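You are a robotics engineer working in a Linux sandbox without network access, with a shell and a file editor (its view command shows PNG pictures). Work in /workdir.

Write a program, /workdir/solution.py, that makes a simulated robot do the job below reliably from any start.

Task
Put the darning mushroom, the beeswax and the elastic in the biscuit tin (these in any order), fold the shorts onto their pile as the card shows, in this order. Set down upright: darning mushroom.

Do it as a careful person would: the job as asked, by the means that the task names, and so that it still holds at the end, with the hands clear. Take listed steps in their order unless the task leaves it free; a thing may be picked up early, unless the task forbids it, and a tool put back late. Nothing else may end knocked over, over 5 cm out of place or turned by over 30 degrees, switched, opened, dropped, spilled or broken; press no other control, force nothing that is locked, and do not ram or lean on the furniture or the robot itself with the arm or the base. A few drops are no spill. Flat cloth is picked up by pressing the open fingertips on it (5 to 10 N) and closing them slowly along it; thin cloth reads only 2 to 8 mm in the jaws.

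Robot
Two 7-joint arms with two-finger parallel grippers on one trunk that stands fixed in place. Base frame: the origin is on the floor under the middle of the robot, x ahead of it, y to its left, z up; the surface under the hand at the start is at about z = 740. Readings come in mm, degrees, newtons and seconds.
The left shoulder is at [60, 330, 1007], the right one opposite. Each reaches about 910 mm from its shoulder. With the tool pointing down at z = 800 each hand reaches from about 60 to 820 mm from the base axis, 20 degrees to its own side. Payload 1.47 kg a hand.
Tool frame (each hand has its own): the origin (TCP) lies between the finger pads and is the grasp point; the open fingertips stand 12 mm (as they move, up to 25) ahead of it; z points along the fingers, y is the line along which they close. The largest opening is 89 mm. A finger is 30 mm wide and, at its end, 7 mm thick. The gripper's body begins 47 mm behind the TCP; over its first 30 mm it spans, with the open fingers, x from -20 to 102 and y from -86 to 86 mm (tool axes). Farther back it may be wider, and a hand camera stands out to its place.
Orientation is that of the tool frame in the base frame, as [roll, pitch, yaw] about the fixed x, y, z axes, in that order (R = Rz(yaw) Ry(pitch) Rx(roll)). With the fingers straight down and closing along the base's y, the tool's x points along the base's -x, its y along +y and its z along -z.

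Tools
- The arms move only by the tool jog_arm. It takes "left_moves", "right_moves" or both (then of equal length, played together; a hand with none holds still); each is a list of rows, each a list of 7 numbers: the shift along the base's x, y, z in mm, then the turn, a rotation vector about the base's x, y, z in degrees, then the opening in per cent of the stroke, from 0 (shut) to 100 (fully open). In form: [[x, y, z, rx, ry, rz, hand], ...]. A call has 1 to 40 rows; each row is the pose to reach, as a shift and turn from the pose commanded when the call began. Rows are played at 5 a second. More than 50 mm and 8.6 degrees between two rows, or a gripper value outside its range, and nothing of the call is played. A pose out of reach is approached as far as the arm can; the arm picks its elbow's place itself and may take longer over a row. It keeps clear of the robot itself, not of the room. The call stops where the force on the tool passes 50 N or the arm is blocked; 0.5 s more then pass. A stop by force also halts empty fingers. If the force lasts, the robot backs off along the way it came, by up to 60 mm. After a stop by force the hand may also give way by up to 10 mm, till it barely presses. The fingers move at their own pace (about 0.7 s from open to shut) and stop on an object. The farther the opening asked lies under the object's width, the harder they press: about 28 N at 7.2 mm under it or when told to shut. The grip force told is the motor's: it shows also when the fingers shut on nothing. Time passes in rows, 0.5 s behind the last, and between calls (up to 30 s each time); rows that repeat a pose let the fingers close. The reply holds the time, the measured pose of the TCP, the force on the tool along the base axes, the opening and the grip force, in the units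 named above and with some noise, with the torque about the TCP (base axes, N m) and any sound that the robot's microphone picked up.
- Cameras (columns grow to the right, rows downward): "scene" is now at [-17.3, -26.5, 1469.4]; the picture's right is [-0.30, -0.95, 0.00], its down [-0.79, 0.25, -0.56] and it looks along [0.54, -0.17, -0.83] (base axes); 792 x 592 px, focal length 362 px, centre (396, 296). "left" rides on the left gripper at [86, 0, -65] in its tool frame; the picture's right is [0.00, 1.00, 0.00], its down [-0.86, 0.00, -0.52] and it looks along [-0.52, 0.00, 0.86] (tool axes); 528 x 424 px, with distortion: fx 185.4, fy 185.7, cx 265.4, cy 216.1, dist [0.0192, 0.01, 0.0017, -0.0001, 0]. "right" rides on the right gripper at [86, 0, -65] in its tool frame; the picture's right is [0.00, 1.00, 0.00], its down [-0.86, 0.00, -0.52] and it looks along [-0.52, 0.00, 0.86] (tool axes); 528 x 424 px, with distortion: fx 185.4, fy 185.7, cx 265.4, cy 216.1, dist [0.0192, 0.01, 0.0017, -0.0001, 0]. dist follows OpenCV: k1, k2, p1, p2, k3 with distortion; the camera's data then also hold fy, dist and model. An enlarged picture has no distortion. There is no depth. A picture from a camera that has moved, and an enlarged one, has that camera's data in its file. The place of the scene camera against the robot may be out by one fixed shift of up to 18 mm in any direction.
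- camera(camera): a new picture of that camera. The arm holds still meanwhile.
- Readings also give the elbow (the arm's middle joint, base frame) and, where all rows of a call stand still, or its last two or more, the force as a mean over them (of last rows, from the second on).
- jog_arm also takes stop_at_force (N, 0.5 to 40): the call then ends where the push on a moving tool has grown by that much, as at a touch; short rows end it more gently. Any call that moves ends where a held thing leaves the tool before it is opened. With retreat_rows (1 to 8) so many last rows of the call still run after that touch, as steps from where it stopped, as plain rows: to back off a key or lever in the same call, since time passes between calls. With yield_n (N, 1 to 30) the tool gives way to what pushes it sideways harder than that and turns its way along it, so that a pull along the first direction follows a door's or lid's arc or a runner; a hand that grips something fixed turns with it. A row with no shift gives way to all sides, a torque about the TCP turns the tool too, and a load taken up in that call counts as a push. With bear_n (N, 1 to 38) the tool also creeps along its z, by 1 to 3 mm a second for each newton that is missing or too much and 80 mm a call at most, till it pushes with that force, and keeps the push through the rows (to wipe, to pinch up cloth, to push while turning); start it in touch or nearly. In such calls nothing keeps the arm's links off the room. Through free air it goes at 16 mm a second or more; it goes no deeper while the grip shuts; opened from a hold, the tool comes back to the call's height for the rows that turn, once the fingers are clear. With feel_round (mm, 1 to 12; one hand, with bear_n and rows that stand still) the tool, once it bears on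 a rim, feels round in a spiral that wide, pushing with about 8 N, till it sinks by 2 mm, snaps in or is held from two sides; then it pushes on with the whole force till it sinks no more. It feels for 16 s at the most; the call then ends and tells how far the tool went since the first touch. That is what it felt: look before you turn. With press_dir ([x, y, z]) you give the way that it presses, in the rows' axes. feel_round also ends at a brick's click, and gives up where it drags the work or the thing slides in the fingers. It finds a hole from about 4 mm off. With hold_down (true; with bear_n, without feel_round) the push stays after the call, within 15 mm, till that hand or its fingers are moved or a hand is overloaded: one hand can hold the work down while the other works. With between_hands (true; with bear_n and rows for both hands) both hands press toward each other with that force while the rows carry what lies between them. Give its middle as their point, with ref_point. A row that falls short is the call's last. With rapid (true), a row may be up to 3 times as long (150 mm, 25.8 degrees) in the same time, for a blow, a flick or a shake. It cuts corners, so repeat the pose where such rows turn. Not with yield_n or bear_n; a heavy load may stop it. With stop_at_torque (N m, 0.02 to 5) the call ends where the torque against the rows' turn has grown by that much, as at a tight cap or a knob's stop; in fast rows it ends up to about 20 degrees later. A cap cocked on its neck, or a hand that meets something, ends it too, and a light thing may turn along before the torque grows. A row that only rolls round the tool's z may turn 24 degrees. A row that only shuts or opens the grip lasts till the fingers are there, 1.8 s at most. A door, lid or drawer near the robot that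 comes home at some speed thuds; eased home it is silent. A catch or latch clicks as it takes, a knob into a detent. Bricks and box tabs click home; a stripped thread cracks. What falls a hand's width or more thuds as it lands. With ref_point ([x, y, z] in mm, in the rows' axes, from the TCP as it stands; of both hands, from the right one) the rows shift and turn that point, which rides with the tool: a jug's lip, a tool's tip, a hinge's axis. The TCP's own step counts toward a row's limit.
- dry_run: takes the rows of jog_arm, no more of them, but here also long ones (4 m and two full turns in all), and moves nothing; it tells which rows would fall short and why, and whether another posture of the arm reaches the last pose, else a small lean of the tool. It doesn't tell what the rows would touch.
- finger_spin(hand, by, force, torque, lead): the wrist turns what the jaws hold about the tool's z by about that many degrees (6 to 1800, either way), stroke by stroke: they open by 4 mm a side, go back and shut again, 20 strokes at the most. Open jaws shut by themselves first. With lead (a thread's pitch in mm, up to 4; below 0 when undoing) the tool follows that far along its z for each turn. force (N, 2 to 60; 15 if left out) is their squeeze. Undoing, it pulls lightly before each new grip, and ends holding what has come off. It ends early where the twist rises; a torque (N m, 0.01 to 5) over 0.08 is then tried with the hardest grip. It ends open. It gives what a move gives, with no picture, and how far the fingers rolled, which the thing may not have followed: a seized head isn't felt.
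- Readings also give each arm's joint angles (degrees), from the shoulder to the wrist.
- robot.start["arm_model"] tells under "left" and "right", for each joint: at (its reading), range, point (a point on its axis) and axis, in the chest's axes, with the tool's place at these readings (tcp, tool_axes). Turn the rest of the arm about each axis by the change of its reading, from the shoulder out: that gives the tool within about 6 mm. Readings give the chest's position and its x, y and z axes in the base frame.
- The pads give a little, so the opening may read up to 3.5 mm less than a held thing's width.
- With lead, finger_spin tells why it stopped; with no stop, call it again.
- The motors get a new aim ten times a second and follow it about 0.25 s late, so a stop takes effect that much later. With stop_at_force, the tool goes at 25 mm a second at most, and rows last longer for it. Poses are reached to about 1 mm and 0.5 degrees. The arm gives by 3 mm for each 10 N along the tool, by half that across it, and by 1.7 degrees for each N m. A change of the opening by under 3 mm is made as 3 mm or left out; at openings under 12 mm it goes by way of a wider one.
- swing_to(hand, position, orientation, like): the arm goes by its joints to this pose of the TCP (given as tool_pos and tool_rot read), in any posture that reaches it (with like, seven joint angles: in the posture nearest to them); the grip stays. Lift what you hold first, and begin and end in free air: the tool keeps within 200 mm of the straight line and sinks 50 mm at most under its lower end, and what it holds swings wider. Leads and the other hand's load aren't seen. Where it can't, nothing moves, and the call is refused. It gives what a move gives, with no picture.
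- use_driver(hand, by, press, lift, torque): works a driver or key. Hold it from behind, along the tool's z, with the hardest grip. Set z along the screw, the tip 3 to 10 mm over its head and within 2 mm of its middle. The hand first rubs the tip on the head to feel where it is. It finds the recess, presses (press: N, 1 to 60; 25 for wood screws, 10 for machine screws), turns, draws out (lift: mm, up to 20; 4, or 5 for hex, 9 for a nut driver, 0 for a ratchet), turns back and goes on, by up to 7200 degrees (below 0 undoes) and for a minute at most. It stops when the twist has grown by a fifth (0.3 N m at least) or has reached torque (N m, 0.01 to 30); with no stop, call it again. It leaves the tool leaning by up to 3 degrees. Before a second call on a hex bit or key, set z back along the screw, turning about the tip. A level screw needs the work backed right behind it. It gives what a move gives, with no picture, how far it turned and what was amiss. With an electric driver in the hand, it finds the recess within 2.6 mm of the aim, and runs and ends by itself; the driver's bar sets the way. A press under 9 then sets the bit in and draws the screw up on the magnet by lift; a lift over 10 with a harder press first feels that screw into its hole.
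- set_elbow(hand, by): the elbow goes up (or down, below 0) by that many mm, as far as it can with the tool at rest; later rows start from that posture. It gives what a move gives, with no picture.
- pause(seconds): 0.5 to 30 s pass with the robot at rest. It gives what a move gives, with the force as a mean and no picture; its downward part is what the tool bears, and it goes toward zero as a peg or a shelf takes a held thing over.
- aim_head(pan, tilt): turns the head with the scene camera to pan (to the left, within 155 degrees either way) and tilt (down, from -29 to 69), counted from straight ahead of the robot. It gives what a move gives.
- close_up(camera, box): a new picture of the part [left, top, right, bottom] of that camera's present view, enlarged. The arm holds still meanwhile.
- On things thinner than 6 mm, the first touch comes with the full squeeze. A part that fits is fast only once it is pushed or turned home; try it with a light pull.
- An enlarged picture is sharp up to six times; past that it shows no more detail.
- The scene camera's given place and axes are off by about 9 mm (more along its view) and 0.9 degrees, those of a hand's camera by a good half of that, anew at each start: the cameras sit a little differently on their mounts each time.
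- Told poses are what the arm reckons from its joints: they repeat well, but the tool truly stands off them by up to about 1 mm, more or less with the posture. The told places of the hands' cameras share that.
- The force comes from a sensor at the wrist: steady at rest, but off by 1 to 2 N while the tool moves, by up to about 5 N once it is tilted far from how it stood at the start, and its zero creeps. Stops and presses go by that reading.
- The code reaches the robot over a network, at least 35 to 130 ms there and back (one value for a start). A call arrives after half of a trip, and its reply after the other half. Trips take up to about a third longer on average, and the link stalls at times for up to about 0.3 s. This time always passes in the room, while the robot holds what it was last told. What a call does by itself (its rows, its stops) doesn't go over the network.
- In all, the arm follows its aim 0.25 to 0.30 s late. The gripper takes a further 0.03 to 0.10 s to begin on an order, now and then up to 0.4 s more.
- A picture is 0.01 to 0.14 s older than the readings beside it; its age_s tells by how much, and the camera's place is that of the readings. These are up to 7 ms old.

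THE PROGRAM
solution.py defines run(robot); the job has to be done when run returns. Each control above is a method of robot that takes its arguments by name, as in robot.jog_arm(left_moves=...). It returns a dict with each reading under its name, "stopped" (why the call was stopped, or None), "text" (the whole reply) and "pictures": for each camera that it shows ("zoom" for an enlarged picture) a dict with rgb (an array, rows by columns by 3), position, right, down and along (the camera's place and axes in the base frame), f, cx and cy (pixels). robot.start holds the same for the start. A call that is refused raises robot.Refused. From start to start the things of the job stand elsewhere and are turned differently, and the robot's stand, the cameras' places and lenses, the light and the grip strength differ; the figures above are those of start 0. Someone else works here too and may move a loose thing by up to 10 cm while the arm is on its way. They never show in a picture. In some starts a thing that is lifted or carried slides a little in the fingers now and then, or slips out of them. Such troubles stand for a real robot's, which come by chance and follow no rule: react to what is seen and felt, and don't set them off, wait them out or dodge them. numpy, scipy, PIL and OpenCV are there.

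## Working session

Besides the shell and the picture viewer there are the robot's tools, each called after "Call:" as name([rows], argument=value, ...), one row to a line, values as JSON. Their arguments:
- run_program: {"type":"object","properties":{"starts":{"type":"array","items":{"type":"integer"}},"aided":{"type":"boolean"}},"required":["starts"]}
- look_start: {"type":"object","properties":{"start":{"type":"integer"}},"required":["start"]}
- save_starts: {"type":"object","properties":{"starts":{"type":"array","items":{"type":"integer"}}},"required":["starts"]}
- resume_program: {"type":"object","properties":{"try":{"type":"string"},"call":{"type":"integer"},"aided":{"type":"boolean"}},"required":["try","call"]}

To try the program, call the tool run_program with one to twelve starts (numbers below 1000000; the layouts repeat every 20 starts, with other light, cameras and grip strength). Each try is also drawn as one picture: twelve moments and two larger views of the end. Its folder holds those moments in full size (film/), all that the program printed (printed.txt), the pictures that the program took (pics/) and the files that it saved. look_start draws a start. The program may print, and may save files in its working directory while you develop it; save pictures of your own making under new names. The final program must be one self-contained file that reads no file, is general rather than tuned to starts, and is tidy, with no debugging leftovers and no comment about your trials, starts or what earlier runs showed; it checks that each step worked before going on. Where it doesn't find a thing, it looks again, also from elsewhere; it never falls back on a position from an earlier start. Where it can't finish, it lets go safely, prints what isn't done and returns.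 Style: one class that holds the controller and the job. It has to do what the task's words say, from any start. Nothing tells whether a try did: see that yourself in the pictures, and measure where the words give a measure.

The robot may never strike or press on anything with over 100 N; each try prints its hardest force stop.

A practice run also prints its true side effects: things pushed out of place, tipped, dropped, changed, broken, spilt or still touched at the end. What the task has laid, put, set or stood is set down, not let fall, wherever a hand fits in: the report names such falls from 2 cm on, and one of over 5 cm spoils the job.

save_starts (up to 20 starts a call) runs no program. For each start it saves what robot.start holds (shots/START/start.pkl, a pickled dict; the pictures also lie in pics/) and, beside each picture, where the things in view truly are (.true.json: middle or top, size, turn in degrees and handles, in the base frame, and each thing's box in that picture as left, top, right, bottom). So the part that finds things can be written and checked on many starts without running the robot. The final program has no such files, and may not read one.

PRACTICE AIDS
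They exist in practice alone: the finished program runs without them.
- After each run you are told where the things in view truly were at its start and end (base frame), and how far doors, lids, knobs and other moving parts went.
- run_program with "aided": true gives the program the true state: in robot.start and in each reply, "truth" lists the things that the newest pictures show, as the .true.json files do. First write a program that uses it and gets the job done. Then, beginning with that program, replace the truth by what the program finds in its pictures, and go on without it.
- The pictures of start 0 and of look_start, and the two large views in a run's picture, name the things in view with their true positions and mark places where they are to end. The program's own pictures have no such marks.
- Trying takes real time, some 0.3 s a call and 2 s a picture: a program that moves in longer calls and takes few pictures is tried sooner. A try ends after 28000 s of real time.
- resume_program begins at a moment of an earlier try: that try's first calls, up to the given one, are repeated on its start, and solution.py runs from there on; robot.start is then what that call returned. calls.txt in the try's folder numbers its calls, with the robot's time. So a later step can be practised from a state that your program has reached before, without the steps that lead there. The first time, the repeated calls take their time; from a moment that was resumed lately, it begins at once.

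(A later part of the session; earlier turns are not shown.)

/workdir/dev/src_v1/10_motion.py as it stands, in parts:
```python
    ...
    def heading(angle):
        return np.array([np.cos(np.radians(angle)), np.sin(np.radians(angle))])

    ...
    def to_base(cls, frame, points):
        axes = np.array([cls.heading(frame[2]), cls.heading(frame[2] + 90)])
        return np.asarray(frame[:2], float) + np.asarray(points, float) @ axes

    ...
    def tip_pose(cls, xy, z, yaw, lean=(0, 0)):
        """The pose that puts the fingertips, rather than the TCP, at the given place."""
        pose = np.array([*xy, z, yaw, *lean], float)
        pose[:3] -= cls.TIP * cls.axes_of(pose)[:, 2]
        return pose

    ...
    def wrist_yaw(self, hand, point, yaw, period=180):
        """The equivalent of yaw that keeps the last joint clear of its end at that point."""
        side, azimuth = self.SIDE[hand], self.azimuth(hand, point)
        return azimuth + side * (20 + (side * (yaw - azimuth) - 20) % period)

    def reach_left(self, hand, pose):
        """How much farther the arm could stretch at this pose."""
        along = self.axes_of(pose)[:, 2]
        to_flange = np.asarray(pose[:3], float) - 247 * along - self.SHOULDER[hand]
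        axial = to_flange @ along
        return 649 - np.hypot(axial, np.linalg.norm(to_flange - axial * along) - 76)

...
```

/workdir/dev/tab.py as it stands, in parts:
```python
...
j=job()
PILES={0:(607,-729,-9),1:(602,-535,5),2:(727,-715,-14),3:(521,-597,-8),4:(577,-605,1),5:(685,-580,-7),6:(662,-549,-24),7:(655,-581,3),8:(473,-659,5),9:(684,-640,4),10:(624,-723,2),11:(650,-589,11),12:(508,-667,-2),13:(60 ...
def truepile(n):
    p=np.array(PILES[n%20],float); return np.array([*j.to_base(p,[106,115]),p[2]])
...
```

```bash
cd /workdir && cat src/35_things.py src/40_stow.py
```

```text
    # ------------------------------------------------------------------ finding the small things

    def patches(self, view, mask, heights, least, most):
        """For each patch of a view's mask, its outlines as laid on the level planes at these heights."""
        mask = cv2.morphologyEx(mask.astype(np.uint8), cv2.MORPH_OPEN, np.ones((3, 3), np.uint8))
        matrix = self.projection(view)
        planes = [np.linalg.inv(np.column_stack([matrix[:, :2], matrix @ [0, 0, z, 1]])) for z in heights]
        for contour in cv2.findContours(mask, cv2.RETR_EXTERNAL, cv2.CHAIN_APPROX_NONE)[0]:
            outlines = [cv2.perspectiveTransform(contour.astype(np.float32), plane)[:, 0] for plane in planes]
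            if least < cv2.contourArea(outlines[0]) < most:
                yield outlines

    @staticmethod
    def block(outlines, size):
        """The misfit and frame of an upright block, from its outline as laid on its base and on its top."""
        area, base = cv2.intersectConvexConvex(*(cv2.convexHull(outline) for outline in outlines))
        if area < 0.4 * np.prod(size):
            return np.inf, None
        middle, sides, angle = cv2.minAreaRect(base)
        return abs(np.sort(sides) / np.sort(size) - 1).max(), np.array([*middle, angle + 90 * (sides[0] < sides[1])])

    def blocks(self, view, mask, floor, height, size):
        """(misfit, frame) for each patch that may be an upright block, with u along its longer side."""
        patches = self.patches(view, mask, (floor + 1, floor + height - 1), 0.5 * np.prod(size), 4 * np.prod(size))
        return [fit for fit in (self.block(outlines, size) for outlines in patches) if fit[0] < 0.2]

    def rounds(self, view, mask, z, radius):
        """(misfit, frame) for the largest circle in each patch."""
        for outline, in self.patches(view, mask, [z], 1.5 * radius ** 2, 7 * radius ** 2):
            corner = outline.min(axis=0) - 2
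            filled = np.zeros(np.ceil(4 * (np.ptp(outline, axis=0) + 4)).astype(int)[::-1], np.uint8)
            cv2.fillPoly(filled, [np.round(4 * (outline - corner)).astype(np.int32)], 1)
            depth = cv2.distanceTransform(filled, cv2.DIST_L2, 5) / 4
            middle = corner + np.argwhere(depth > 0.9 * depth.max()).mean(axis=0)[::-1] / 4
            yield abs(depth.max() / radius - 1), np.array([*middle, 0])

    def ring(self, view, image, xy, radius, z):
        """The image's values on a level circle."""
        pixels = self.project(view, [[*(xy + radius * self.heading(angle)), z] for angle in range(0, 360, 15)])
        return map_coordinates(image, pixels.T[::-1], order=1, mode="nearest")

    @staticmethod
    def tin_colour(view):
        red, green, blue = np.moveaxis(view["colour"] + 0.02, -1, 0)
        return (blue > 1.45 * red) & (blue > 1.25 * green)

    def spot(self, name, view, floor=TABLE):
        """The frame of the named thing, standing on that floor, if the view shows it."""
        red, green, blue = np.moveaxis(view["colour"] + 0.02, -1, 0)
        if name == "tin":
            found = [(3 * misfit, frame) for misfit, frame
                     in self.blocks(view, self.tin_colour(view), floor, self.TIN_HEIGHT, self.TIN)]
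        elif name == "beeswax":
            yellow = (green > 1.55 * blue) & (red < 1.5 * green) & (red > 0.2)
            found = [(misfit, frame) for misfit, frame in self.blocks(view, yellow, floor, 20, (40, 28))
                     if np.median(self.ring(view, red, frame[:2], 10, floor + 20)) > 0.7]
        elif name == "darning mushroom":
            wood = (red > 1.33 * blue) & (green > 1.15 * blue) & (red < 1.4 * green) & (red > 0.25)
            found = [(misfit, frame) for misfit, frame in self.rounds(view, wood, floor + 16, 27.5)
                     if np.median(self.ring(view, green / blue, frame[:2], 20, floor + 16)) < 1.6
                     and np.median(self.ring(view, red, frame[:2], 20, floor + 16)) > 0.55]
        else:
            warmth = np.log(red / blue)
            found = [(misfit / 2, frame) for level in (0.04, 0.12)
                     for misfit, frame in self.rounds(view, (warmth > level) & (red > 0.6), floor + 25, 8.5)
                     if np.median(self.ring(view, blue, frame[:2], 16, floor + 25)) > 0.88
                     and self.ring(view, warmth, frame[:2], 16, floor + 25).max() < 0.04]
        misfit, frame = min(found, key=lambda candidate: candidate[0], default=(1, None))
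        return frame if misfit < 0.2 else None

    def note(self, view):
        """Take down the places of the tin and the things that the view shows. Gives their names."""
        self.in_view = []
        for name in ("tin", *self.THINGS):
            frame = self.spot(name, view)
            if frame is not None and name != "tin" and self.in_tin(frame):
                frame = self.spot(name, view, self.TIN_FLOOR)
            if frame is not None:
                before = self.places.get(name, frame)[2]
                frame[2] = before + (frame[2] - before + 90) % 180 - 90
                self.places[name] = frame
                self.in_view.append(name)
        return self.in_view

    def in_tin(self, frame):
        return "tin" in self.places and all(abs(self.to_frame(self.places["tin"], frame[:2])) < self.TIN / 2 - 10)

    def locate(self, name):
        """Look for a thing from above: where it was last seen, then all over the table's left part."""
        known = [(self.places[key][:2], 200, 270) for key in dict.fromkeys((name, "tin")) if key in self.places]
        for xy, radius, height in known + [(np.array(xy), 280, 360) for xy in self.SEARCH]:
            if name in self.note(self.look_from_above("left", xy, radius, height)):
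                return
        self.places.pop(name, None)
        raise self.Failed(f"the {name} is not to be seen" + " standing upright" * (name == "darning mushroom"))
    # ------------------------------------------------------------------ filling the tin

    def box_distance(self, frame, half, points):
        """The signed distances of points from a rounded box."""
        beyond = abs(self.to_frame(frame, points)) - half[:2]
        return np.linalg.norm(np.maximum(beyond, 0), axis=1) + np.minimum(beyond.max(axis=1), 0) - half[2]

    def room(self, name, points):
        """How far the points keep from the tin's wall and from the things other than the named one."""
        gaps = [abs(self.box_distance(self.places["tin"], (*(self.TIN / 2 - 11), 8), points)) - 3]
        gaps += [self.box_distance(self.places[other], thing["half"], points)
                 for other, thing in self.THINGS.items() if other != name and other in self.places]
        return np.min(gaps)

    def finger_points(self, xy, yaw, opening):
        return self.to_base([*xy, yaw], [(u, side * (opening / 2 + v)) for u in (-15, 0, 15)
                                         for v in (0, 6, 12) for side in (1, -1)])

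    def hand_pose(self, xy, z, yaw):
        """The left hand's pose with its fingertips at that place, leaning only as its reach demands."""
        yaw = self.wrist_yaw("left", xy, yaw)
        return self.tip_pose(xy, z, yaw, self.lean_to_reach("left", self.tip_pose(xy, self.TABLE + 75, yaw), spare=8))

    def plan_grasp(self, name, shorts):
        """The pose, the thing's width and the opening that leave the fingers most room."""
        thing, frame = self.THINGS[name], self.places[name]
        easiest = self.azimuth("left", frame) + 70
        if name == "beeswax":
            ways = [(frame[2], 28, 0), (frame[2] + 90, 40, 3)]
        else:
            ways = [(easiest + turn, thing["width"], abs(turn) / 60) for turn in range(-90, 90, 10)]

        def merit(option):
            yaw, width, cost, slack = option
            points = self.finger_points(frame[:2], yaw, width + slack)
            cloth = min(-cv2.pointPolygonTest(shorts, point.tolist(), True) for point in points)
            return min(self.room(name, points), max(cloth, -4) + 4, 12) - cost + slack / 5

        yaw, width, _, slack = max(((*way, slack) for way in ways for slack in (24, 16, 10)), key=merit)
        floor = self.TIN_FLOOR if self.in_tin(frame) else self.TABLE
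        return self.hand_pose(frame[:2], floor + thing["tips"], yaw), width, width + slack

    def pick(self, name, shorts):
        """Grasp the thing, if it still stands where it was seen. Gives its width in the jaws, else None."""
        before = self.places[name]
        grasp, width, opening = self.plan_grasp(name, shorts)
        self.grip["left"] = 100 * opening / self.STROKE
        self.rise("left", self.HOVER)
        self.go("left", self.at_height(grasp, self.HOVER))
        if name not in self.note(self.look("left", before[:2], 150)):
            return None
        again, width_now, _ = self.plan_grasp(name, shorts)
        if np.linalg.norm(self.places[name][:2] - before[:2]) > 12 or width_now != width:
            return None
        self.go("left", self.at_height(again, self.HOVER))
        if not self.touch_down("left", again[2], force=4):
            self.set_fingers({"left": 0}, rows=3)
            if width - 6 < self.opening("left") < width + 4:
                return width
            self.set_fingers({"left": opening})
        self.rise("left", self.HOVER)
        return None

    def plan_place(self, name, width, wanted):
        """The hand's pose for setting the thing down in the tin, with room round it."""
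        thing, tin = self.THINGS[name], self.places["tin"]
        rim = [np.sign(self.heading(angle)) * thing["half"][:2] + thing["half"][2] * self.heading(angle)
               for angle in range(5, 360, 15)]

        def merit(option):
            xy, yaw = self.to_base(tin, option[:2]), tin[2] + option[2]
            body = self.to_base([*xy, yaw + 90 * (width != thing["width"])], rim)
            room = self.room(name, np.vstack([body, xy, self.finger_points(xy, yaw, width + 10)]))
            stretch = min(0, self.reach_left("left", self.tip_pose(xy, self.TABLE + 75, 0)) - 8)
            return min(room, wanted) - np.linalg.norm(np.subtract(option[:2], thing["home"])) / 30 + stretch / 8

        u, v, turn = max(((u, v, turn) for u in range(-48, 49, 4) for v in range(-36, 37, 4) for turn in (0, 90)), key=merit)
        return self.hand_pose(self.to_base(tin, (u, v)), self.TIN_FLOOR + thing["tips"], tin[2] + turn)

    def holds(self, width):
        return self.opening("left") > width - 8

    def carry(self, name, goal, width):
        """Carry the thing just over the tin's rim, round the mushroom, to above the goal."""
        z = self.TABLE + self.TIN_HEIGHT + 12 + self.THINGS[name]["tips"] + self.TIP
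        start, goal = self.at_height(self.pose("left"), z), self.at_height(goal, z)
        way = [start, goal]
        if name != "darning mushroom" and "darning mushroom" in self.places:
            stretch = np.array([*start[:2], self.bearing(goal - start)])
            u, v = self.to_frame(stretch, self.places["darning mushroom"][:2])
            if 0 < u < np.linalg.norm(goal[:2] - start[:2]) and abs(v) < 70:
                aside = self.to_base(stretch, [u, v - np.copysign(90, v)])
                way.insert(1, np.array([*aside, *((start + goal)[2:] / 2)]))
        for pose in way:
            if self.holds(width):
                self.go("left", pose, step=20)

    def place(self, name, width):
        """Take the held thing to the tin and set it down on its floor. It may slip out on the way."""
        for room in (10, 14, 18):
            goal = self.plan_place(name, width, room)
            self.carry(name, goal, width)
            if self.holds(width) and self.follow_tin():
                goal = self.plan_place(name, width, room)
                self.carry(name, goal, width)
            if self.holds(width) and not self.touch_down("left", goal[2] + 14):
                self.touch_down("left", goal[2] - 14, force=2.5, step=1.5)
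            if not self.holds(width) or self.tcp("left")[2] < goal[2] + 15:
                break
        if self.holds(width):
            self.set_fingers({"left": width + 12}, rows=2)
        self.rise("left", self.HOVER)
        self.grip["left"] = 100

    def tin_past_hand(self, camera):
        """The misfit and frame of the tin, from the pieces of it that show past the hand."""
        xy = self.places["tin"][:2]
        view = self.look(camera, xy, 230)
        heights = (self.TABLE + 1, self.TABLE + self.TIN_HEIGHT - 1)
        pieces = [outlines for outlines in self.patches(view, self.tin_colour(view), heights, 40, 1e5)
                  if np.linalg.norm(outlines[1] - xy, axis=1).max() < 240]
        return self.block([np.vstack(level) for level in zip(*pieces)], self.TIN) if pieces else (np.inf, None)

    def follow_tin(self):
        """Tell whether the tin has been moved. If so, take down its new place and those of the things in it."""
        tin = self.places["tin"]
        misfit, frame = self.tin_past_hand("left")
        if misfit > 0.13:
            misfit, frame = self.tin_past_hand("scene")
        if misfit > 0.13:
            return False
        frame[2] = tin[2] + (frame[2] - tin[2] + 90) % 180 - 90
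        if np.linalg.norm(frame - tin) < 12:
            return False
        for name in self.THINGS:
            if name in self.places and self.in_tin(self.places[name]):
                inside = self.to_frame(tin, self.places[name][:2])
                self.places[name] = np.array([*self.to_base(frame, inside), self.places[name][2] + frame[2] - tin[2]])
        self.places["tin"] = frame
        return True

    def stow(self, name, shorts):
        """Put a thing in the tin, and see that it stands there."""
        if name in self.in_view and self.in_tin(self.places[name]):
            return
        for _ in range(7):
            self.locate(name)
            if self.in_tin(self.places[name]):
                return
            width = self.pick(name, shorts)
            if width:
                self.place(name, width)
                self.places[name] = self.pose("left")[[0, 1, 3]]
        raise self.Failed(f"the {name} did not get into the tin")
```

```bash
cd /workdir && cat dev/devjob.py dev/mk2.sh dev/r_l1.py dev/tab.py dev/vf.py dev/off.py; ls runs | tail -20
```

```text
import pickle,time,os,traceback
class Spy:
    def __init__(s,r): s.r=r; s.start=r.start; s.Refused=r.Refused; s.truth=r.start.get('truth',[]); s.n=0; s.log=open('log.txt','w'); s.t0=time.time(); s.views=[]
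    def __getattr__(s,name):
        def f(**kw):
            try: r=getattr(s.r,name)(**kw)
            except s.Refused as e: print('REFUSED',name,e); raise
            s.n+=1
            if r.get('truth'): s.truth=r['truth']
            if name in('jog_arm','swing_to'):
                print(s.n,name,r['clock'],{k:v for k,v in kw.items() if 'moves' not in k and name=='jog_arm'},*[f"{h[0]} {r[h+'_tool_pos']} F{r[h+'_contact_force']} o{r[h+'_opening']} g{r[h+'_gripper_force']} {[int(j) for j in r[h+'_joint angles']]} e{[int(j) for j in r[h+'_elbow']]}" for h in('left','right') if h+'_moves' in kw or kw.get('hand')==h],(r['stopped'] or '')[:90],file=s.log,flush=True)
                for l in r['text'].split('\n'):
                    if 'joints allow' in l: continue
                    if ':' not in l[:45] or 'reach' in l or 'sound' in l or 'heard' in l or 'micro' in l: print('!!',s.n,l[:140])
            return r
        return f
class DevJob(Job):
    V={}
    def __init__(s,robot): super().__init__(Spy(robot)); s.ops=[]
    def __new__(cls,robot):
        if set(robot.start['pictures'])!={'left','right','scene'}:
            robot.start['pictures']=pickle.load(open('/workdir/shots/0/start.pkl','rb'))['pictures']
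    def cloth(s):
        for t in s.robot.truth:
            if t['name']=='red shorts': return t
    def log(s,*a): print(s.robot.n,*a,file=s.robot.log,flush=True)
    def keep(s,name,**kw):
        kw={k:({a:b for a,b in v.items() if a!='colour'} if isinstance(v,dict) else v) for k,v in kw.items()}
        pickle.dump(dict(kw,err=s.camera_error,mount=s.mount,lens=s.lens,truth=s.robot.truth,n=s.robot.n,places=s.places),open(name+'.pkl','wb'))
    def load(s,f):
        k=pickle.load(open(f,'rb')); s.camera_error=k['err']; s.mount=k['mount']; s.lens=k['lens']; s.places=k['places']
        for h in s.SIDE: s.grip[h]=0 if s.state[h+'_gripper_force']>5 or s.opening(h)<12 else min(100,s.opening(h)/.888)
        return k
    def look(s,*a): s.last=super().look(*a); return s.last
    def pick(s,name,*a):
        r=super().pick(name,*a); s.log('picked',name,r)
        if not r: print(s.robot.n,'miss',name,end='; ')
        return r
    def follow_tin(s):
        b=s.places['tin']; r=super().follow_tin()
        if r: print(s.robot.n,'tin moved',(s.places['tin']-b).round(),end='; ')
        return r
    def lies_as_seen(s,*a):
        r=super().lies_as_seen(*a)
        if not r: print(s.robot.n,'NOT AS SEEN',end='; ')
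        return r
    def pinch(s,poses,*a,**k):
        r=super().pinch(poses,*a,**k); s.ops.append('P'+'/'.join(str(s.opening(h)) for h in poses))
        if not r: print(s.robot.n,'PINCH MISS',end='; ')
        return r
    def move_cloth(s,ways,step):
        try: super().move_cloth(ways,step)
        finally: s.ops.append('/'.join(str(s.opening(h)) for h in ways)); s.log('cloth',s.cloth())
    def take_left_edge(s):
        s.keep('f0'); return super().take_left_edge()
    def find_pile(s,*a):
        s.pile,s.ps=r=super().find_pile(*a); s.keep('fp',view=s.last,c=s.to_base(s.pile,[-105,-110]),pile=s.pile,ps=s.ps,lines=[s.to_base(s.pile,s.ps[::4])]); return r
    def measure_halved(s,frame,shape):
        corner,outline=r=super().measure_halved(frame,shape); t=s.cloth()
        s.keep('f1',view=s.last,frame=frame,shape=shape,corner=corner,c=s.centroid(outline),pile=s.pile,ps=s.ps); s.n1=s.robot.n
        return r
    def check_pile(s,pile,ps):
        c=s.to_base(pile,[-105,-110])
        try: super().check_pile(pile,ps)
        finally:
            v=s.last; t=s.cloth(); o=s.to_frame(pile,s.cloth_near(v,c,783))
            print(' '.join(s.ops),'ext',o.min(0).round(),o.max(0).round(),*(['top',t['top_z'],str([[*s.to_frame(pile,p[:2]).astype(int).tolist(),int(p[2])] for p in t['own_corners']+[t['neck']]]).replace(' ','')] if t else []))
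            s.keep('f3',view=v,c=c,pile=pile,ps=ps,lines=[s.to_base(pile,ps[::4])])
            if s.V.get('stereo',STEREO): stereo(s,pile,'st',ps)
def variant(j,V,key=''):
    k=0
    while True:
        try: os.mkdir(f'/workdir/dev/slots/{key}_{k}'); break
        except FileExistsError: k+=1
    j.V=V[k%len(V)]; j.SECOND_FOLD=dict(j.SECOND_FOLD,**j.V); print('VARIANT',j.V,end=' '); return j.V
def stereo(j,pile,name,ps=None):
    c=j.to_base(pile,[-105,-110]); V=[j.look_from_above('right',c,165,330,90)]; p=j.pose('right')
    a=p[3]
    for d in ((-30,65),(-30,-65)):
        q=p.copy(); q[:2]=j.to_base([*p[:2],a],d)
        while j.reach_left('right',q)<15: q[:2]-=10*j.heading(j.azimuth('right',q))
        j.go('right',q); V.append(j.look('right',c,165))
    for v in V: v.pop('colour')
    j.keep(name,views=V,c=c,pile=pile,ps=ps)
STEREO=False
def main(j): j.run()
def run(robot): main(DevJob(robot))
#!/bin/bash
cd /workdir; rm -rf dev/slots; mkdir -m 777 dev/slots; cat src/[0-9]*.py dev/devjob.py - > solution.py; python3 -m py_compile solution.py
def S(a): return str(np.round(a).astype(int).tolist()).replace(' ','')
def pts(j,fr): t=j.cloth(); return np.array([[*j.to_frame(fr,p[:2]),p[2]] for p in t['own_corners']+[t['neck']]])
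def main(j):
    C=lambda T:np.array([t for t in T if t['name']=='red shorts'][0]['own_corners'])
    src=min(SRC,key=lambda s:abs(C(pickle.load(open(f'/workdir/runs/{s}/f1.pkl','rb'))['truth'])-C(j.robot.truth)).sum())
    k=j.load(f'/workdir/runs/{src}/f1.pkl'); V=dict(w=80,hang=166,inside=25,left=6,last=22,over=60,aside=48,lean0=0,lean1=42,n=1,pat=0,a=197,b=92,gain=1,up=45); V.update(variant(j,VARIANTS,src)); c=k['corner']; pile=k['pile']; ps=k['ps']
    turn=j.wrist_yaw('right',j.to_base(pile,[0,-100]),pile[2]-90)-pile[2]
    pinch=j.tip_pose(j.to_base(c,[-V['a'],-V['b']]),748,c[2]+turn); hang=V['hang']
    j.pinch({'right':pinch},V['w'],8,3)
    def held(u,aside,height,lean):
        xy=j.to_base(pile,[u,V['left']-V['b']-aside])
        for forward in range(int(lean),50,2):
            pose=j.tip_pose(xy,768+height,pile[2]+turn,forward*j.heading(pile[2]))
            if j.reach_left('right',pose)>=15: break
        return pose
    end=-210+V['inside']; aside=V['aside']
    j.move_cloth({'right':[j.at_height(pinch,768+hang+60)]},20); b=pts(j,np.array([*j.tcp('right')[:2],c[2]])); b[:,2]-=j.tcp('right')[2]-23; print('lift',S(b))
    arc=[]
    for i in range(V['n']):
        over=next((u for u in range(V['over'],0,-5) if np.hypot(*held(u,aside,hang+V['up'],0)[4:])<42),0)
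        span=min(over-end,hang+20)
        j.move_cloth({'right':arc[::-1]+[held(over,aside,hang+V['up'],V['lean0'])]},25); j.state=j.robot.pause(seconds=2)
        print(' over',over,'aside',round(aside),'lean',round(np.hypot(*j.pose('right')[4:])),'hang',S(pts(j,pile)[[0,1,4]]),end=' ')
        arc=[held(over-span*np.sin(np.radians(a)),aside*(1-a/90),max(hang*np.cos(np.radians(a)),V['last']),np.interp(a,[0,60],[V['lean0'],V['lean1']])) for a in range(0,91,10)]
        j.move_cloth({'right':arc+[held(end,0,V['last'],V['lean1'])]},15)
        P=pts(j,pile); print('laid',S(P),j.opening('right'))
        aside+=V['gain']*(P[4,1]+3)
    j.set_fingers({'right':25},rows=3)
    back=j.pose('right')-np.append(45*j.tool_axes('right')[:,2],np.zeros(3)); j.go('right',back,j.at_height(back,back[2]+60),step=20); j.rise('right',900)
    V['pat'] and j.pat_down(pile); j.check_pile(pile,ps)
exec(open('/workdir/dev/off.py').read())
import os,re
j=job()
PILES={0:(607,-729,-9),1:(602,-535,5),2:(727,-715,-14),3:(521,-597,-8),4:(577,-605,1),5:(685,-580,-7),6:(662,-549,-24),7:(655,-581,3),8:(473,-659,5),9:(684,-640,4),10:(624,-723,2),11:(650,-589,11),12:(508,-667,-2),13:(606,-533,-24),14:(548,-638,-2),15:(567,-531,22),16:(640,-630,18),17:(491,-645,29),18:(581,-676,10),19:(614,-535,25)}
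def truepile(n):
    p=np.array(PILES[n%20],float); return np.array([*j.to_base(p,[106,115]),p[2]])
def pts(t,fr): return np.array([[*j.to_frame(fr,p[:2]),p[2]] for p in t['own_corners']+[t['neck']]])
def S(a): return str(np.round(a).astype(int).tolist()).replace(' ','')
def shorts(k): return [t for t in k['truth'] if t['name']=='red shorts'][0]
if __name__=='__main__':
 for r in sys.argv[1].split(','):
  if r=='-': r=os.path.basename(sorted(glob.glob('/workdir/runs/*'))[-1])[:3]
  for d in sorted(glob.glob(f'/workdir/runs/{r}_*')):
    if not os.path.exists(d+'/f3.pkl'): continue
    n=int(d.split('start')[1]); k3=pickle.load(open(d+'/f3.pkl','rb')); pile=k3['pile']; tp=truepile(n)
    lines=open(d+'/log.txt').read().split('\n')
    idx=[i for i,l in enumerate(lines) if ' cloth ' in l]
    L=[eval(lines[i].split(' ',2)[2]) for i in idx]; H=[np.array(eval(re.search(r' r (\[.*?\])',lines[i-1]).group(1))) for i in idx]
    k=pickle.load(open(d+'/f1.pkl','rb')); c=k['corner']
    a=pts(L[-3],np.array([*H[-3][:2],c[2]])); a[:,2]-=H[-3][2]-23
    print(n,'pile err',S([*j.to_frame(tp,pile[:2]),pile[2]-tp[2]]),'f1neck',S(pts(shorts(k),c)[4,:2]),'lift',S(a),'end',S(pts(shorts(k3),tp)[[0,1,4],:2]))
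exec(open('/workdir/dev/off.py').read())
import os
# vf.py run_prefix name z half
ims=[]; z=float(sys.argv[3]); h=int(sys.argv[4])
hw=160
for r in sys.argv[1].split(','):
  if r=='-': r=os.path.basename(sorted(glob.glob('/workdir/runs/*'))[-1])[:3]
  for f in sorted(glob.glob(f'/workdir/runs/{r}_*/{sys.argv[2]}.pkl')):
    k=pickle.load(open(f,'rb')); j=job(); j.camera_error=k['err']; v=k['view']; j.balance(v,k['c'],h)
    top=j.top_view(v,z); red=j.redness(top)>.5; top=top*(0.8/np.median(top[red][:,0])); top=np.where(red[...,None],top[...,:1]**2*1.5*np.array([1,.62,.62],'f4'),top*.6)
    T=[t for t in k['truth'] if t['name']=='red shorts']
    im=show(j,top,k['c'],(h,hw),182/hw,[c[:2] for c in T[0]['own_corners']]+[T[0]['neck'][:2]] if T else [],k.get('lines',[]))
    cv2.putText(im,f.split('/')[-2]+' '+f.split('/')[-1][:-4],(5,20),0,.6,(255,0,0),2); ims.append(im)
grid(ims,min(len(ims),4))
import sys,pickle,glob,numpy as np,cv2,types
src=''.join(open(f).read() for f in sorted(glob.glob('/workdir/src/[0-9]*.py')))
exec(compile(src,'sol','exec'))
def job(n=0):
    r=types.SimpleNamespace(start=pickle.load(open(f'/workdir/shots/{n%20}/start.pkl','rb')),Refused=Exception)
    return Job(r)
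def show(j,top,c,half=(200,200),s=1.5,pts=(),lines=()):
    x0,y0=(np.array(c)-half-j.MAP_ORIGIN).astype(int)
    im=cv2.getRectSubPix(top.astype('f4'),(2*half[0]+1,2*half[1]+1),tuple(float(v) for v in np.round(np.array(c)-j.MAP_ORIGIN)))
    im=np.clip(im*200,0,255).astype('u1')
    if im.ndim==2: im=cv2.cvtColor(im,cv2.COLOR_GRAY2RGB)
    im=cv2.resize(im.transpose(1,0,2)[::-1,::-1,::-1].copy(),None,fx=s,fy=s,interpolation=cv2.INTER_CUBIC)
    def px(p): p=np.array(p,float); return (int((np.round(c[1])+half[1]-p[1]+.5)*s),int((np.round(c[0])+half[0]-p[0]+.5)*s))
    for p in pts: cv2.drawMarker(im,px(p),(0,255,0),cv2.MARKER_CROSS,9,1)
    for l in lines: cv2.polylines(im,[np.array([px(p) for p in l])],True,(255,255,0),1)
    return im
def grid(ims,n,f='/workdir/view/o.png'):
    ims=list(ims)
    while len(ims)%n: ims.append(ims[0]*0)
    cv2.imwrite(f,np.vstack([np.hstack(ims[i:i+n]) for i in range(0,len(ims),n)]))
np.set_printoptions(precision=1,suppress=True,linewidth=150)
def surveys(pat='017'):
    for f in sorted(glob.glob(f'/workdir/runs/{pat}_*/sv.pkl')):
        n=int(f.split('start')[1].split('/')[0]); j=job(n); V,T,err,m,T0=pickle.load(open(f,'rb')); j.camera_error=err
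        yield n,j,V,T,m,T0
import json
def pic(run,i):
    run=sorted(glob.glob(f'/workdir/runs/*{run}'))[-1]
    f=[f for f in sorted(glob.glob(run+'/pics/*.png')) if not f.split('/')[-1].startswith('000')][i]
    d=json.load(open(f[:-4]+'.json')); d={k:(np.array(v,float) if isinstance(v,list) else v) for k,v in d.items()}
    d['rgb']=cv2.imread(f)[...,::-1].copy(); return d
039_start362
039_start365
039_start366
039_start369
039_start370
039_start371
039_start375
039_start377
039_start379
039_start382
040_start350
041_start350
042_start350
043_start350
044_start350
045_start379
046_start362
047_start362
048_start362
049_start362
```

```bash
cd /workdir && python3 dev/vf.py 045,046,047,048,049 f3 785 160; for r in 045_start379 046_start362 047_start362 048_start362 049_start362; do echo $r; cat runs/$r/printed.txt; done; ls start0 start0/pics
```

```text
045_start379
VARIANT {} lift [[-33,-95,-144],[-6,-84,-158],[3,-47,-184],[44,-35,-162],[55,62,-178]]
 over 60 aside 48 lean 16 hang [[16,-220,830],[46,-219,820],[107,-65,803]] laid [[-76,-221,772],[-61,-219,778],[-6,-145,775],[-18,-136,805],[-2,-15,794]] 7.0
 over 60 aside 36 lean 14 hang [[-5,-172,825],[22,-188,816],[95,-48,801]] laid [[-86,-177,772],[-52,-210,775],[-3,-141,775],[-16,-132,804],[-3,-9,792]] 6.7
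 over 60 aside 29 lean 14 hang [[3,-151,833],[24,-179,813],[98,-42,801]] laid [[-93,-143,772],[-55,-206,772],[-2,-142,775],[-18,-132,804],[-4,-10,792]] 6.7
P7.0 7.0 7.0 7.0 6.7 6.7 6.7 6.7 ext [-221. -221.] [-2. -1.] top 805.0 [[-92,-142,772],[-57,-204,772],[-1,-142,773],[-14,-141,799],[-1,-5,785]]
046_start362
VARIANT {} lift [[-36,-84,-148],[-6,-76,-163],[16,-35,-184],[44,-20,-164],[37,83,-174]]
 over 0 aside 48 lean 48 hang [[-33,-141,812],[-6,-176,806],[50,-60,811]] laid [[-84,-134,772],[-58,-186,772],[-12,-150,777],[-24,-146,802],[0,-22,793]] 7.3
P8.4 7.3 7.3 7.3 ext [-226. -217.] [ 2. -2.] top 817.0 [[-84,-134,772],[-59,-186,772],[-11,-150,776],[-22,-148,800],[0,-20,789]]
047_start362
VARIANT {'aside': 20} lift [[-41,-88,-146],[-11,-81,-162],[7,-37,-183],[35,-27,-165],[41,82,-174]]
 over 0 aside 20 lean 48 hang [[-33,-114,811],[-3,-151,806],[46,-31,809]] laid [[-81,-102,772],[-53,-170,772],[-8,-135,777],[-22,-138,800],[-4,-9,791]] 7.3
P8.9 7.6 7.3 7.3 ext [-221. -217.] [-1. -1.] top 818.0 [[-79,-102,772],[-52,-169,772],[-6,-135,775],[-18,-139,798],[-2,-7,788]]
048_start362
VARIANT {'b': 84} lift [[-43,-87,-153],[-17,-76,-169],[-3,-38,-185],[32,-29,-166],[36,75,-173]]
 over 0 aside 48 lean 48 hang [[-31,-130,802],[-11,-164,798],[52,-55,811]] laid [[-61,-118,772],[-56,-185,772],[-14,-145,777],[-27,-149,801],[1,-21,789]] 7.3
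P9.2 7.6 7.3 7.3 ext [-219. -217.] [ 2. -1.] top 816.0 [[-61,-118,772],[-54,-184,772],[-12,-145,775],[-24,-150,799],[1,-20,787]]
049_start362
VARIANT {'aside': 20, 'b': 100} lift [[-43,-87,-140],[-15,-83,-157],[3,-43,-186],[44,-30,-162],[51,76,-179]]
 over 0 aside 20 lean 48 hang [[-54,-136,818],[-36,-152,810],[53,-37,807]] laid [[-90,-149,772],[-68,-173,780],[-8,-148,775],[-20,-140,804],[2,-18,794]] 7.6
P7.6 7.6 7.6 7.6 ext [-222. -217.] [ 4. -2.] top 817.0 [[-90,-148,772],[-67,-173,778],[-7,-148,774],[-18,-144,800],[2,-14,788]]
start0:
pics

start0/pics:
000_left.json
000_left.png
000_right.json
000_right.png
000_scene.json
000_scene.png
```

View /workdir/view/o.png

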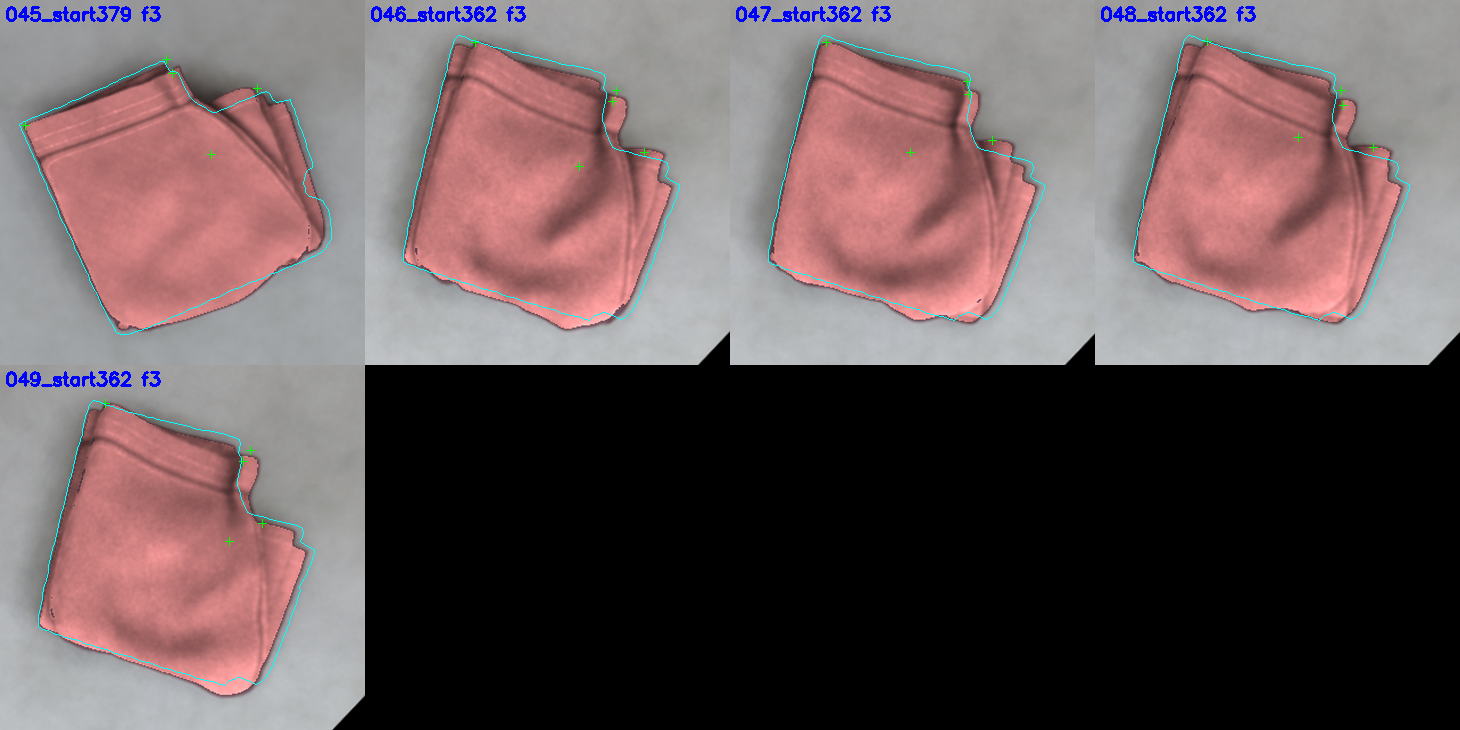

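View /workdir/start0/pics/000_scene.png

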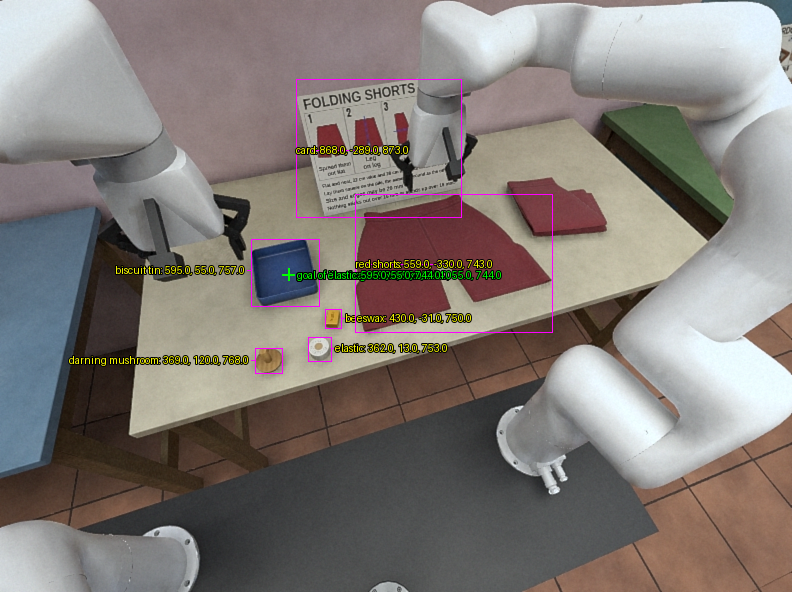

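```bash
cd /workdir && python3 dev/tab.py 039; cat > dev/lean.py <<'E'
exec(open('/workdir/dev/tab.py').read().split("if __name__")[0])
for n in range(20):
    pile=truepile(n); turn=j.wrist_yaw('right',j.to_base(pile,[0,-100]),pile[2]-90)-pile[2]
    def held(u,aside,height,lean):
        xy=j.to_base(pile,[u,6-92-aside])
        for forward in range(int(lean),50,2):
            pose=j.tip_pose(xy,768+height,pile[2]+turn,forward*j.heading(pile[2]))
            if j.reach_left('right',pose)>=15: break
        return pose
    over=next((u for u in range(60,0,-5) if np.hypot(*held(u,42,211,0)[4:])<42),0)
    print(n,PILES[n],'turn',round(turn),'over',over,'lean',round(np.hypot(*held(over,42,211,0)[4:])),round(np.hypot(*held(over,42,166,0)[4:])), round(j.reach_left('right',held(over,42,211,0))))
E
python3 dev/lean.py
```

```text
350 pile err [3,5,0] f1neck [-4,5] lift [[-27,-68,-174],[1,-65,-198],[11,-43,-189],[36,-21,-167],[53,76,-175]] end [[-39,-186],[-42,57],[-8,-111]]
360 pile err [-1,1,0] f1neck [0,7] lift [[-50,-75,-156],[-25,-81,-174],[17,-48,-185],[54,-40,-160],[62,73,-175]] end [[-49,-163],[-28,-206],[-1,5]]
362 pile err [-4,2,0] f1neck [0,8] lift [[-21,-81,-161],[4,-78,-178],[-4,-42,-177],[26,-33,-170],[38,74,-179]] end [[-78,-205],[-56,-220],[-8,-19]]
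365 pile err [-4,2,1] f1neck [6,2] lift [[-57,-69,-152],[-35,-83,-172],[37,-40,-197],[72,-30,-168],[48,85,-187]] end [[-56,-155],[-32,-194],[1,11]]
366 pile err [-2,1,0] f1neck [3,3] lift [[-52,-88,-151],[-24,-93,-169],[4,-43,-176],[31,-40,-167],[26,82,-179]] end [[-67,-200],[-41,-205],[-7,5]]
369 pile err [-3,1,1] f1neck [2,6] lift [[-21,-80,-160],[6,-70,-180],[9,-44,-195],[36,-29,-176],[59,77,-182]] end [[-49,-189],[-42,-220],[5,-5]]
370 pile err [4,5,0] f1neck [-6,5] lift [[-41,-92,-159],[-7,-81,-179],[-15,-48,-175],[20,-43,-169],[28,79,-174]] end [[-54,-196],[-42,-213],[-17,5]]
371 pile err [-2,3,1] f1neck [3,5] lift [[-70,-54,-155],[-32,-76,-176],[30,-53,-184],[51,-28,-164],[61,64,-180]] end [[-52,-173],[-51,-221],[-1,-4]]
375 pile err [-2,-1,0] f1neck [4,5] lift [[-27,-91,-156],[7,-81,-172],[10,-56,-177],[36,-50,-167],[39,65,-188]] end [[-66,-222],[-59,-230],[6,-16]]
377 pile err [-2,1,1] f1neck [1,6] lift [[-43,-87,-150],[-22,-71,-172],[-5,-62,-180],[25,-63,-174],[47,67,-186]] end [[-68,-220],[-45,-209],[6,-14]]
379 pile err [1,2,0] f1neck [4,0] lift [[-15,-99,-156],[10,-82,-169],[5,-61,-175],[33,-42,-169],[40,63,-183]] end [[-75,-230],[-61,-225],[0,-24]]
382 pile err [-6,2,1] f1neck [3,6] lift [[-62,-83,-153],[-36,-90,-171],[24,-46,-185],[55,-20,-166],[56,64,-182]] end [[-63,-151],[-41,-167],[-1,-21]]
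0 (607, -729, -9) turn -90 over 60 lean 40 36 20
1 (602, -535, 5) turn -90 over 60 lean 16 14 18
2 (727, -715, -14) turn -90 over 0 lean 48 48 11
3 (521, -597, -8) turn -90 over 60 lean 8 4 23
4 (577, -605, 1) turn -90 over 60 lean 18 14 22
5 (685, -580, -7) turn -90 over 60 lean 38 36 18
6 (662, -549, -24) turn -90 over 60 lean 30 26 21
7 (655, -581, 3) turn -90 over 60 lean 32 28 22
8 (473, -659, 5) turn -90 over 60 lean 2 0 20
9 (684, -640, 4) turn -90 over 50 lean 42 40 15
10 (624, -723, 2) turn -90 over 50 lean 40 38 17
11 (650, -589, 11) turn -90 over 60 lean 30 28 16
12 (508, -667, -2) turn -90 over 60 lean 12 8 23
13 (606, -533, -24) turn -90 over 60 lean 18 14 22
14 (548, -638, -2) turn -90 over 60 lean 16 12 22
15 (567, -531, 22) turn -90 over 60 lean 6 2 20
16 (640, -630, 18) turn -90 over 60 lean 32 30 17
17 (491, -645, 29) turn -90 over 60 lean 0 0 42
18 (581, -676, 10) turn -90 over 60 lean 26 22 22
19 (614, -535, 25) turn -90 over 60 lean 16 12 19
```

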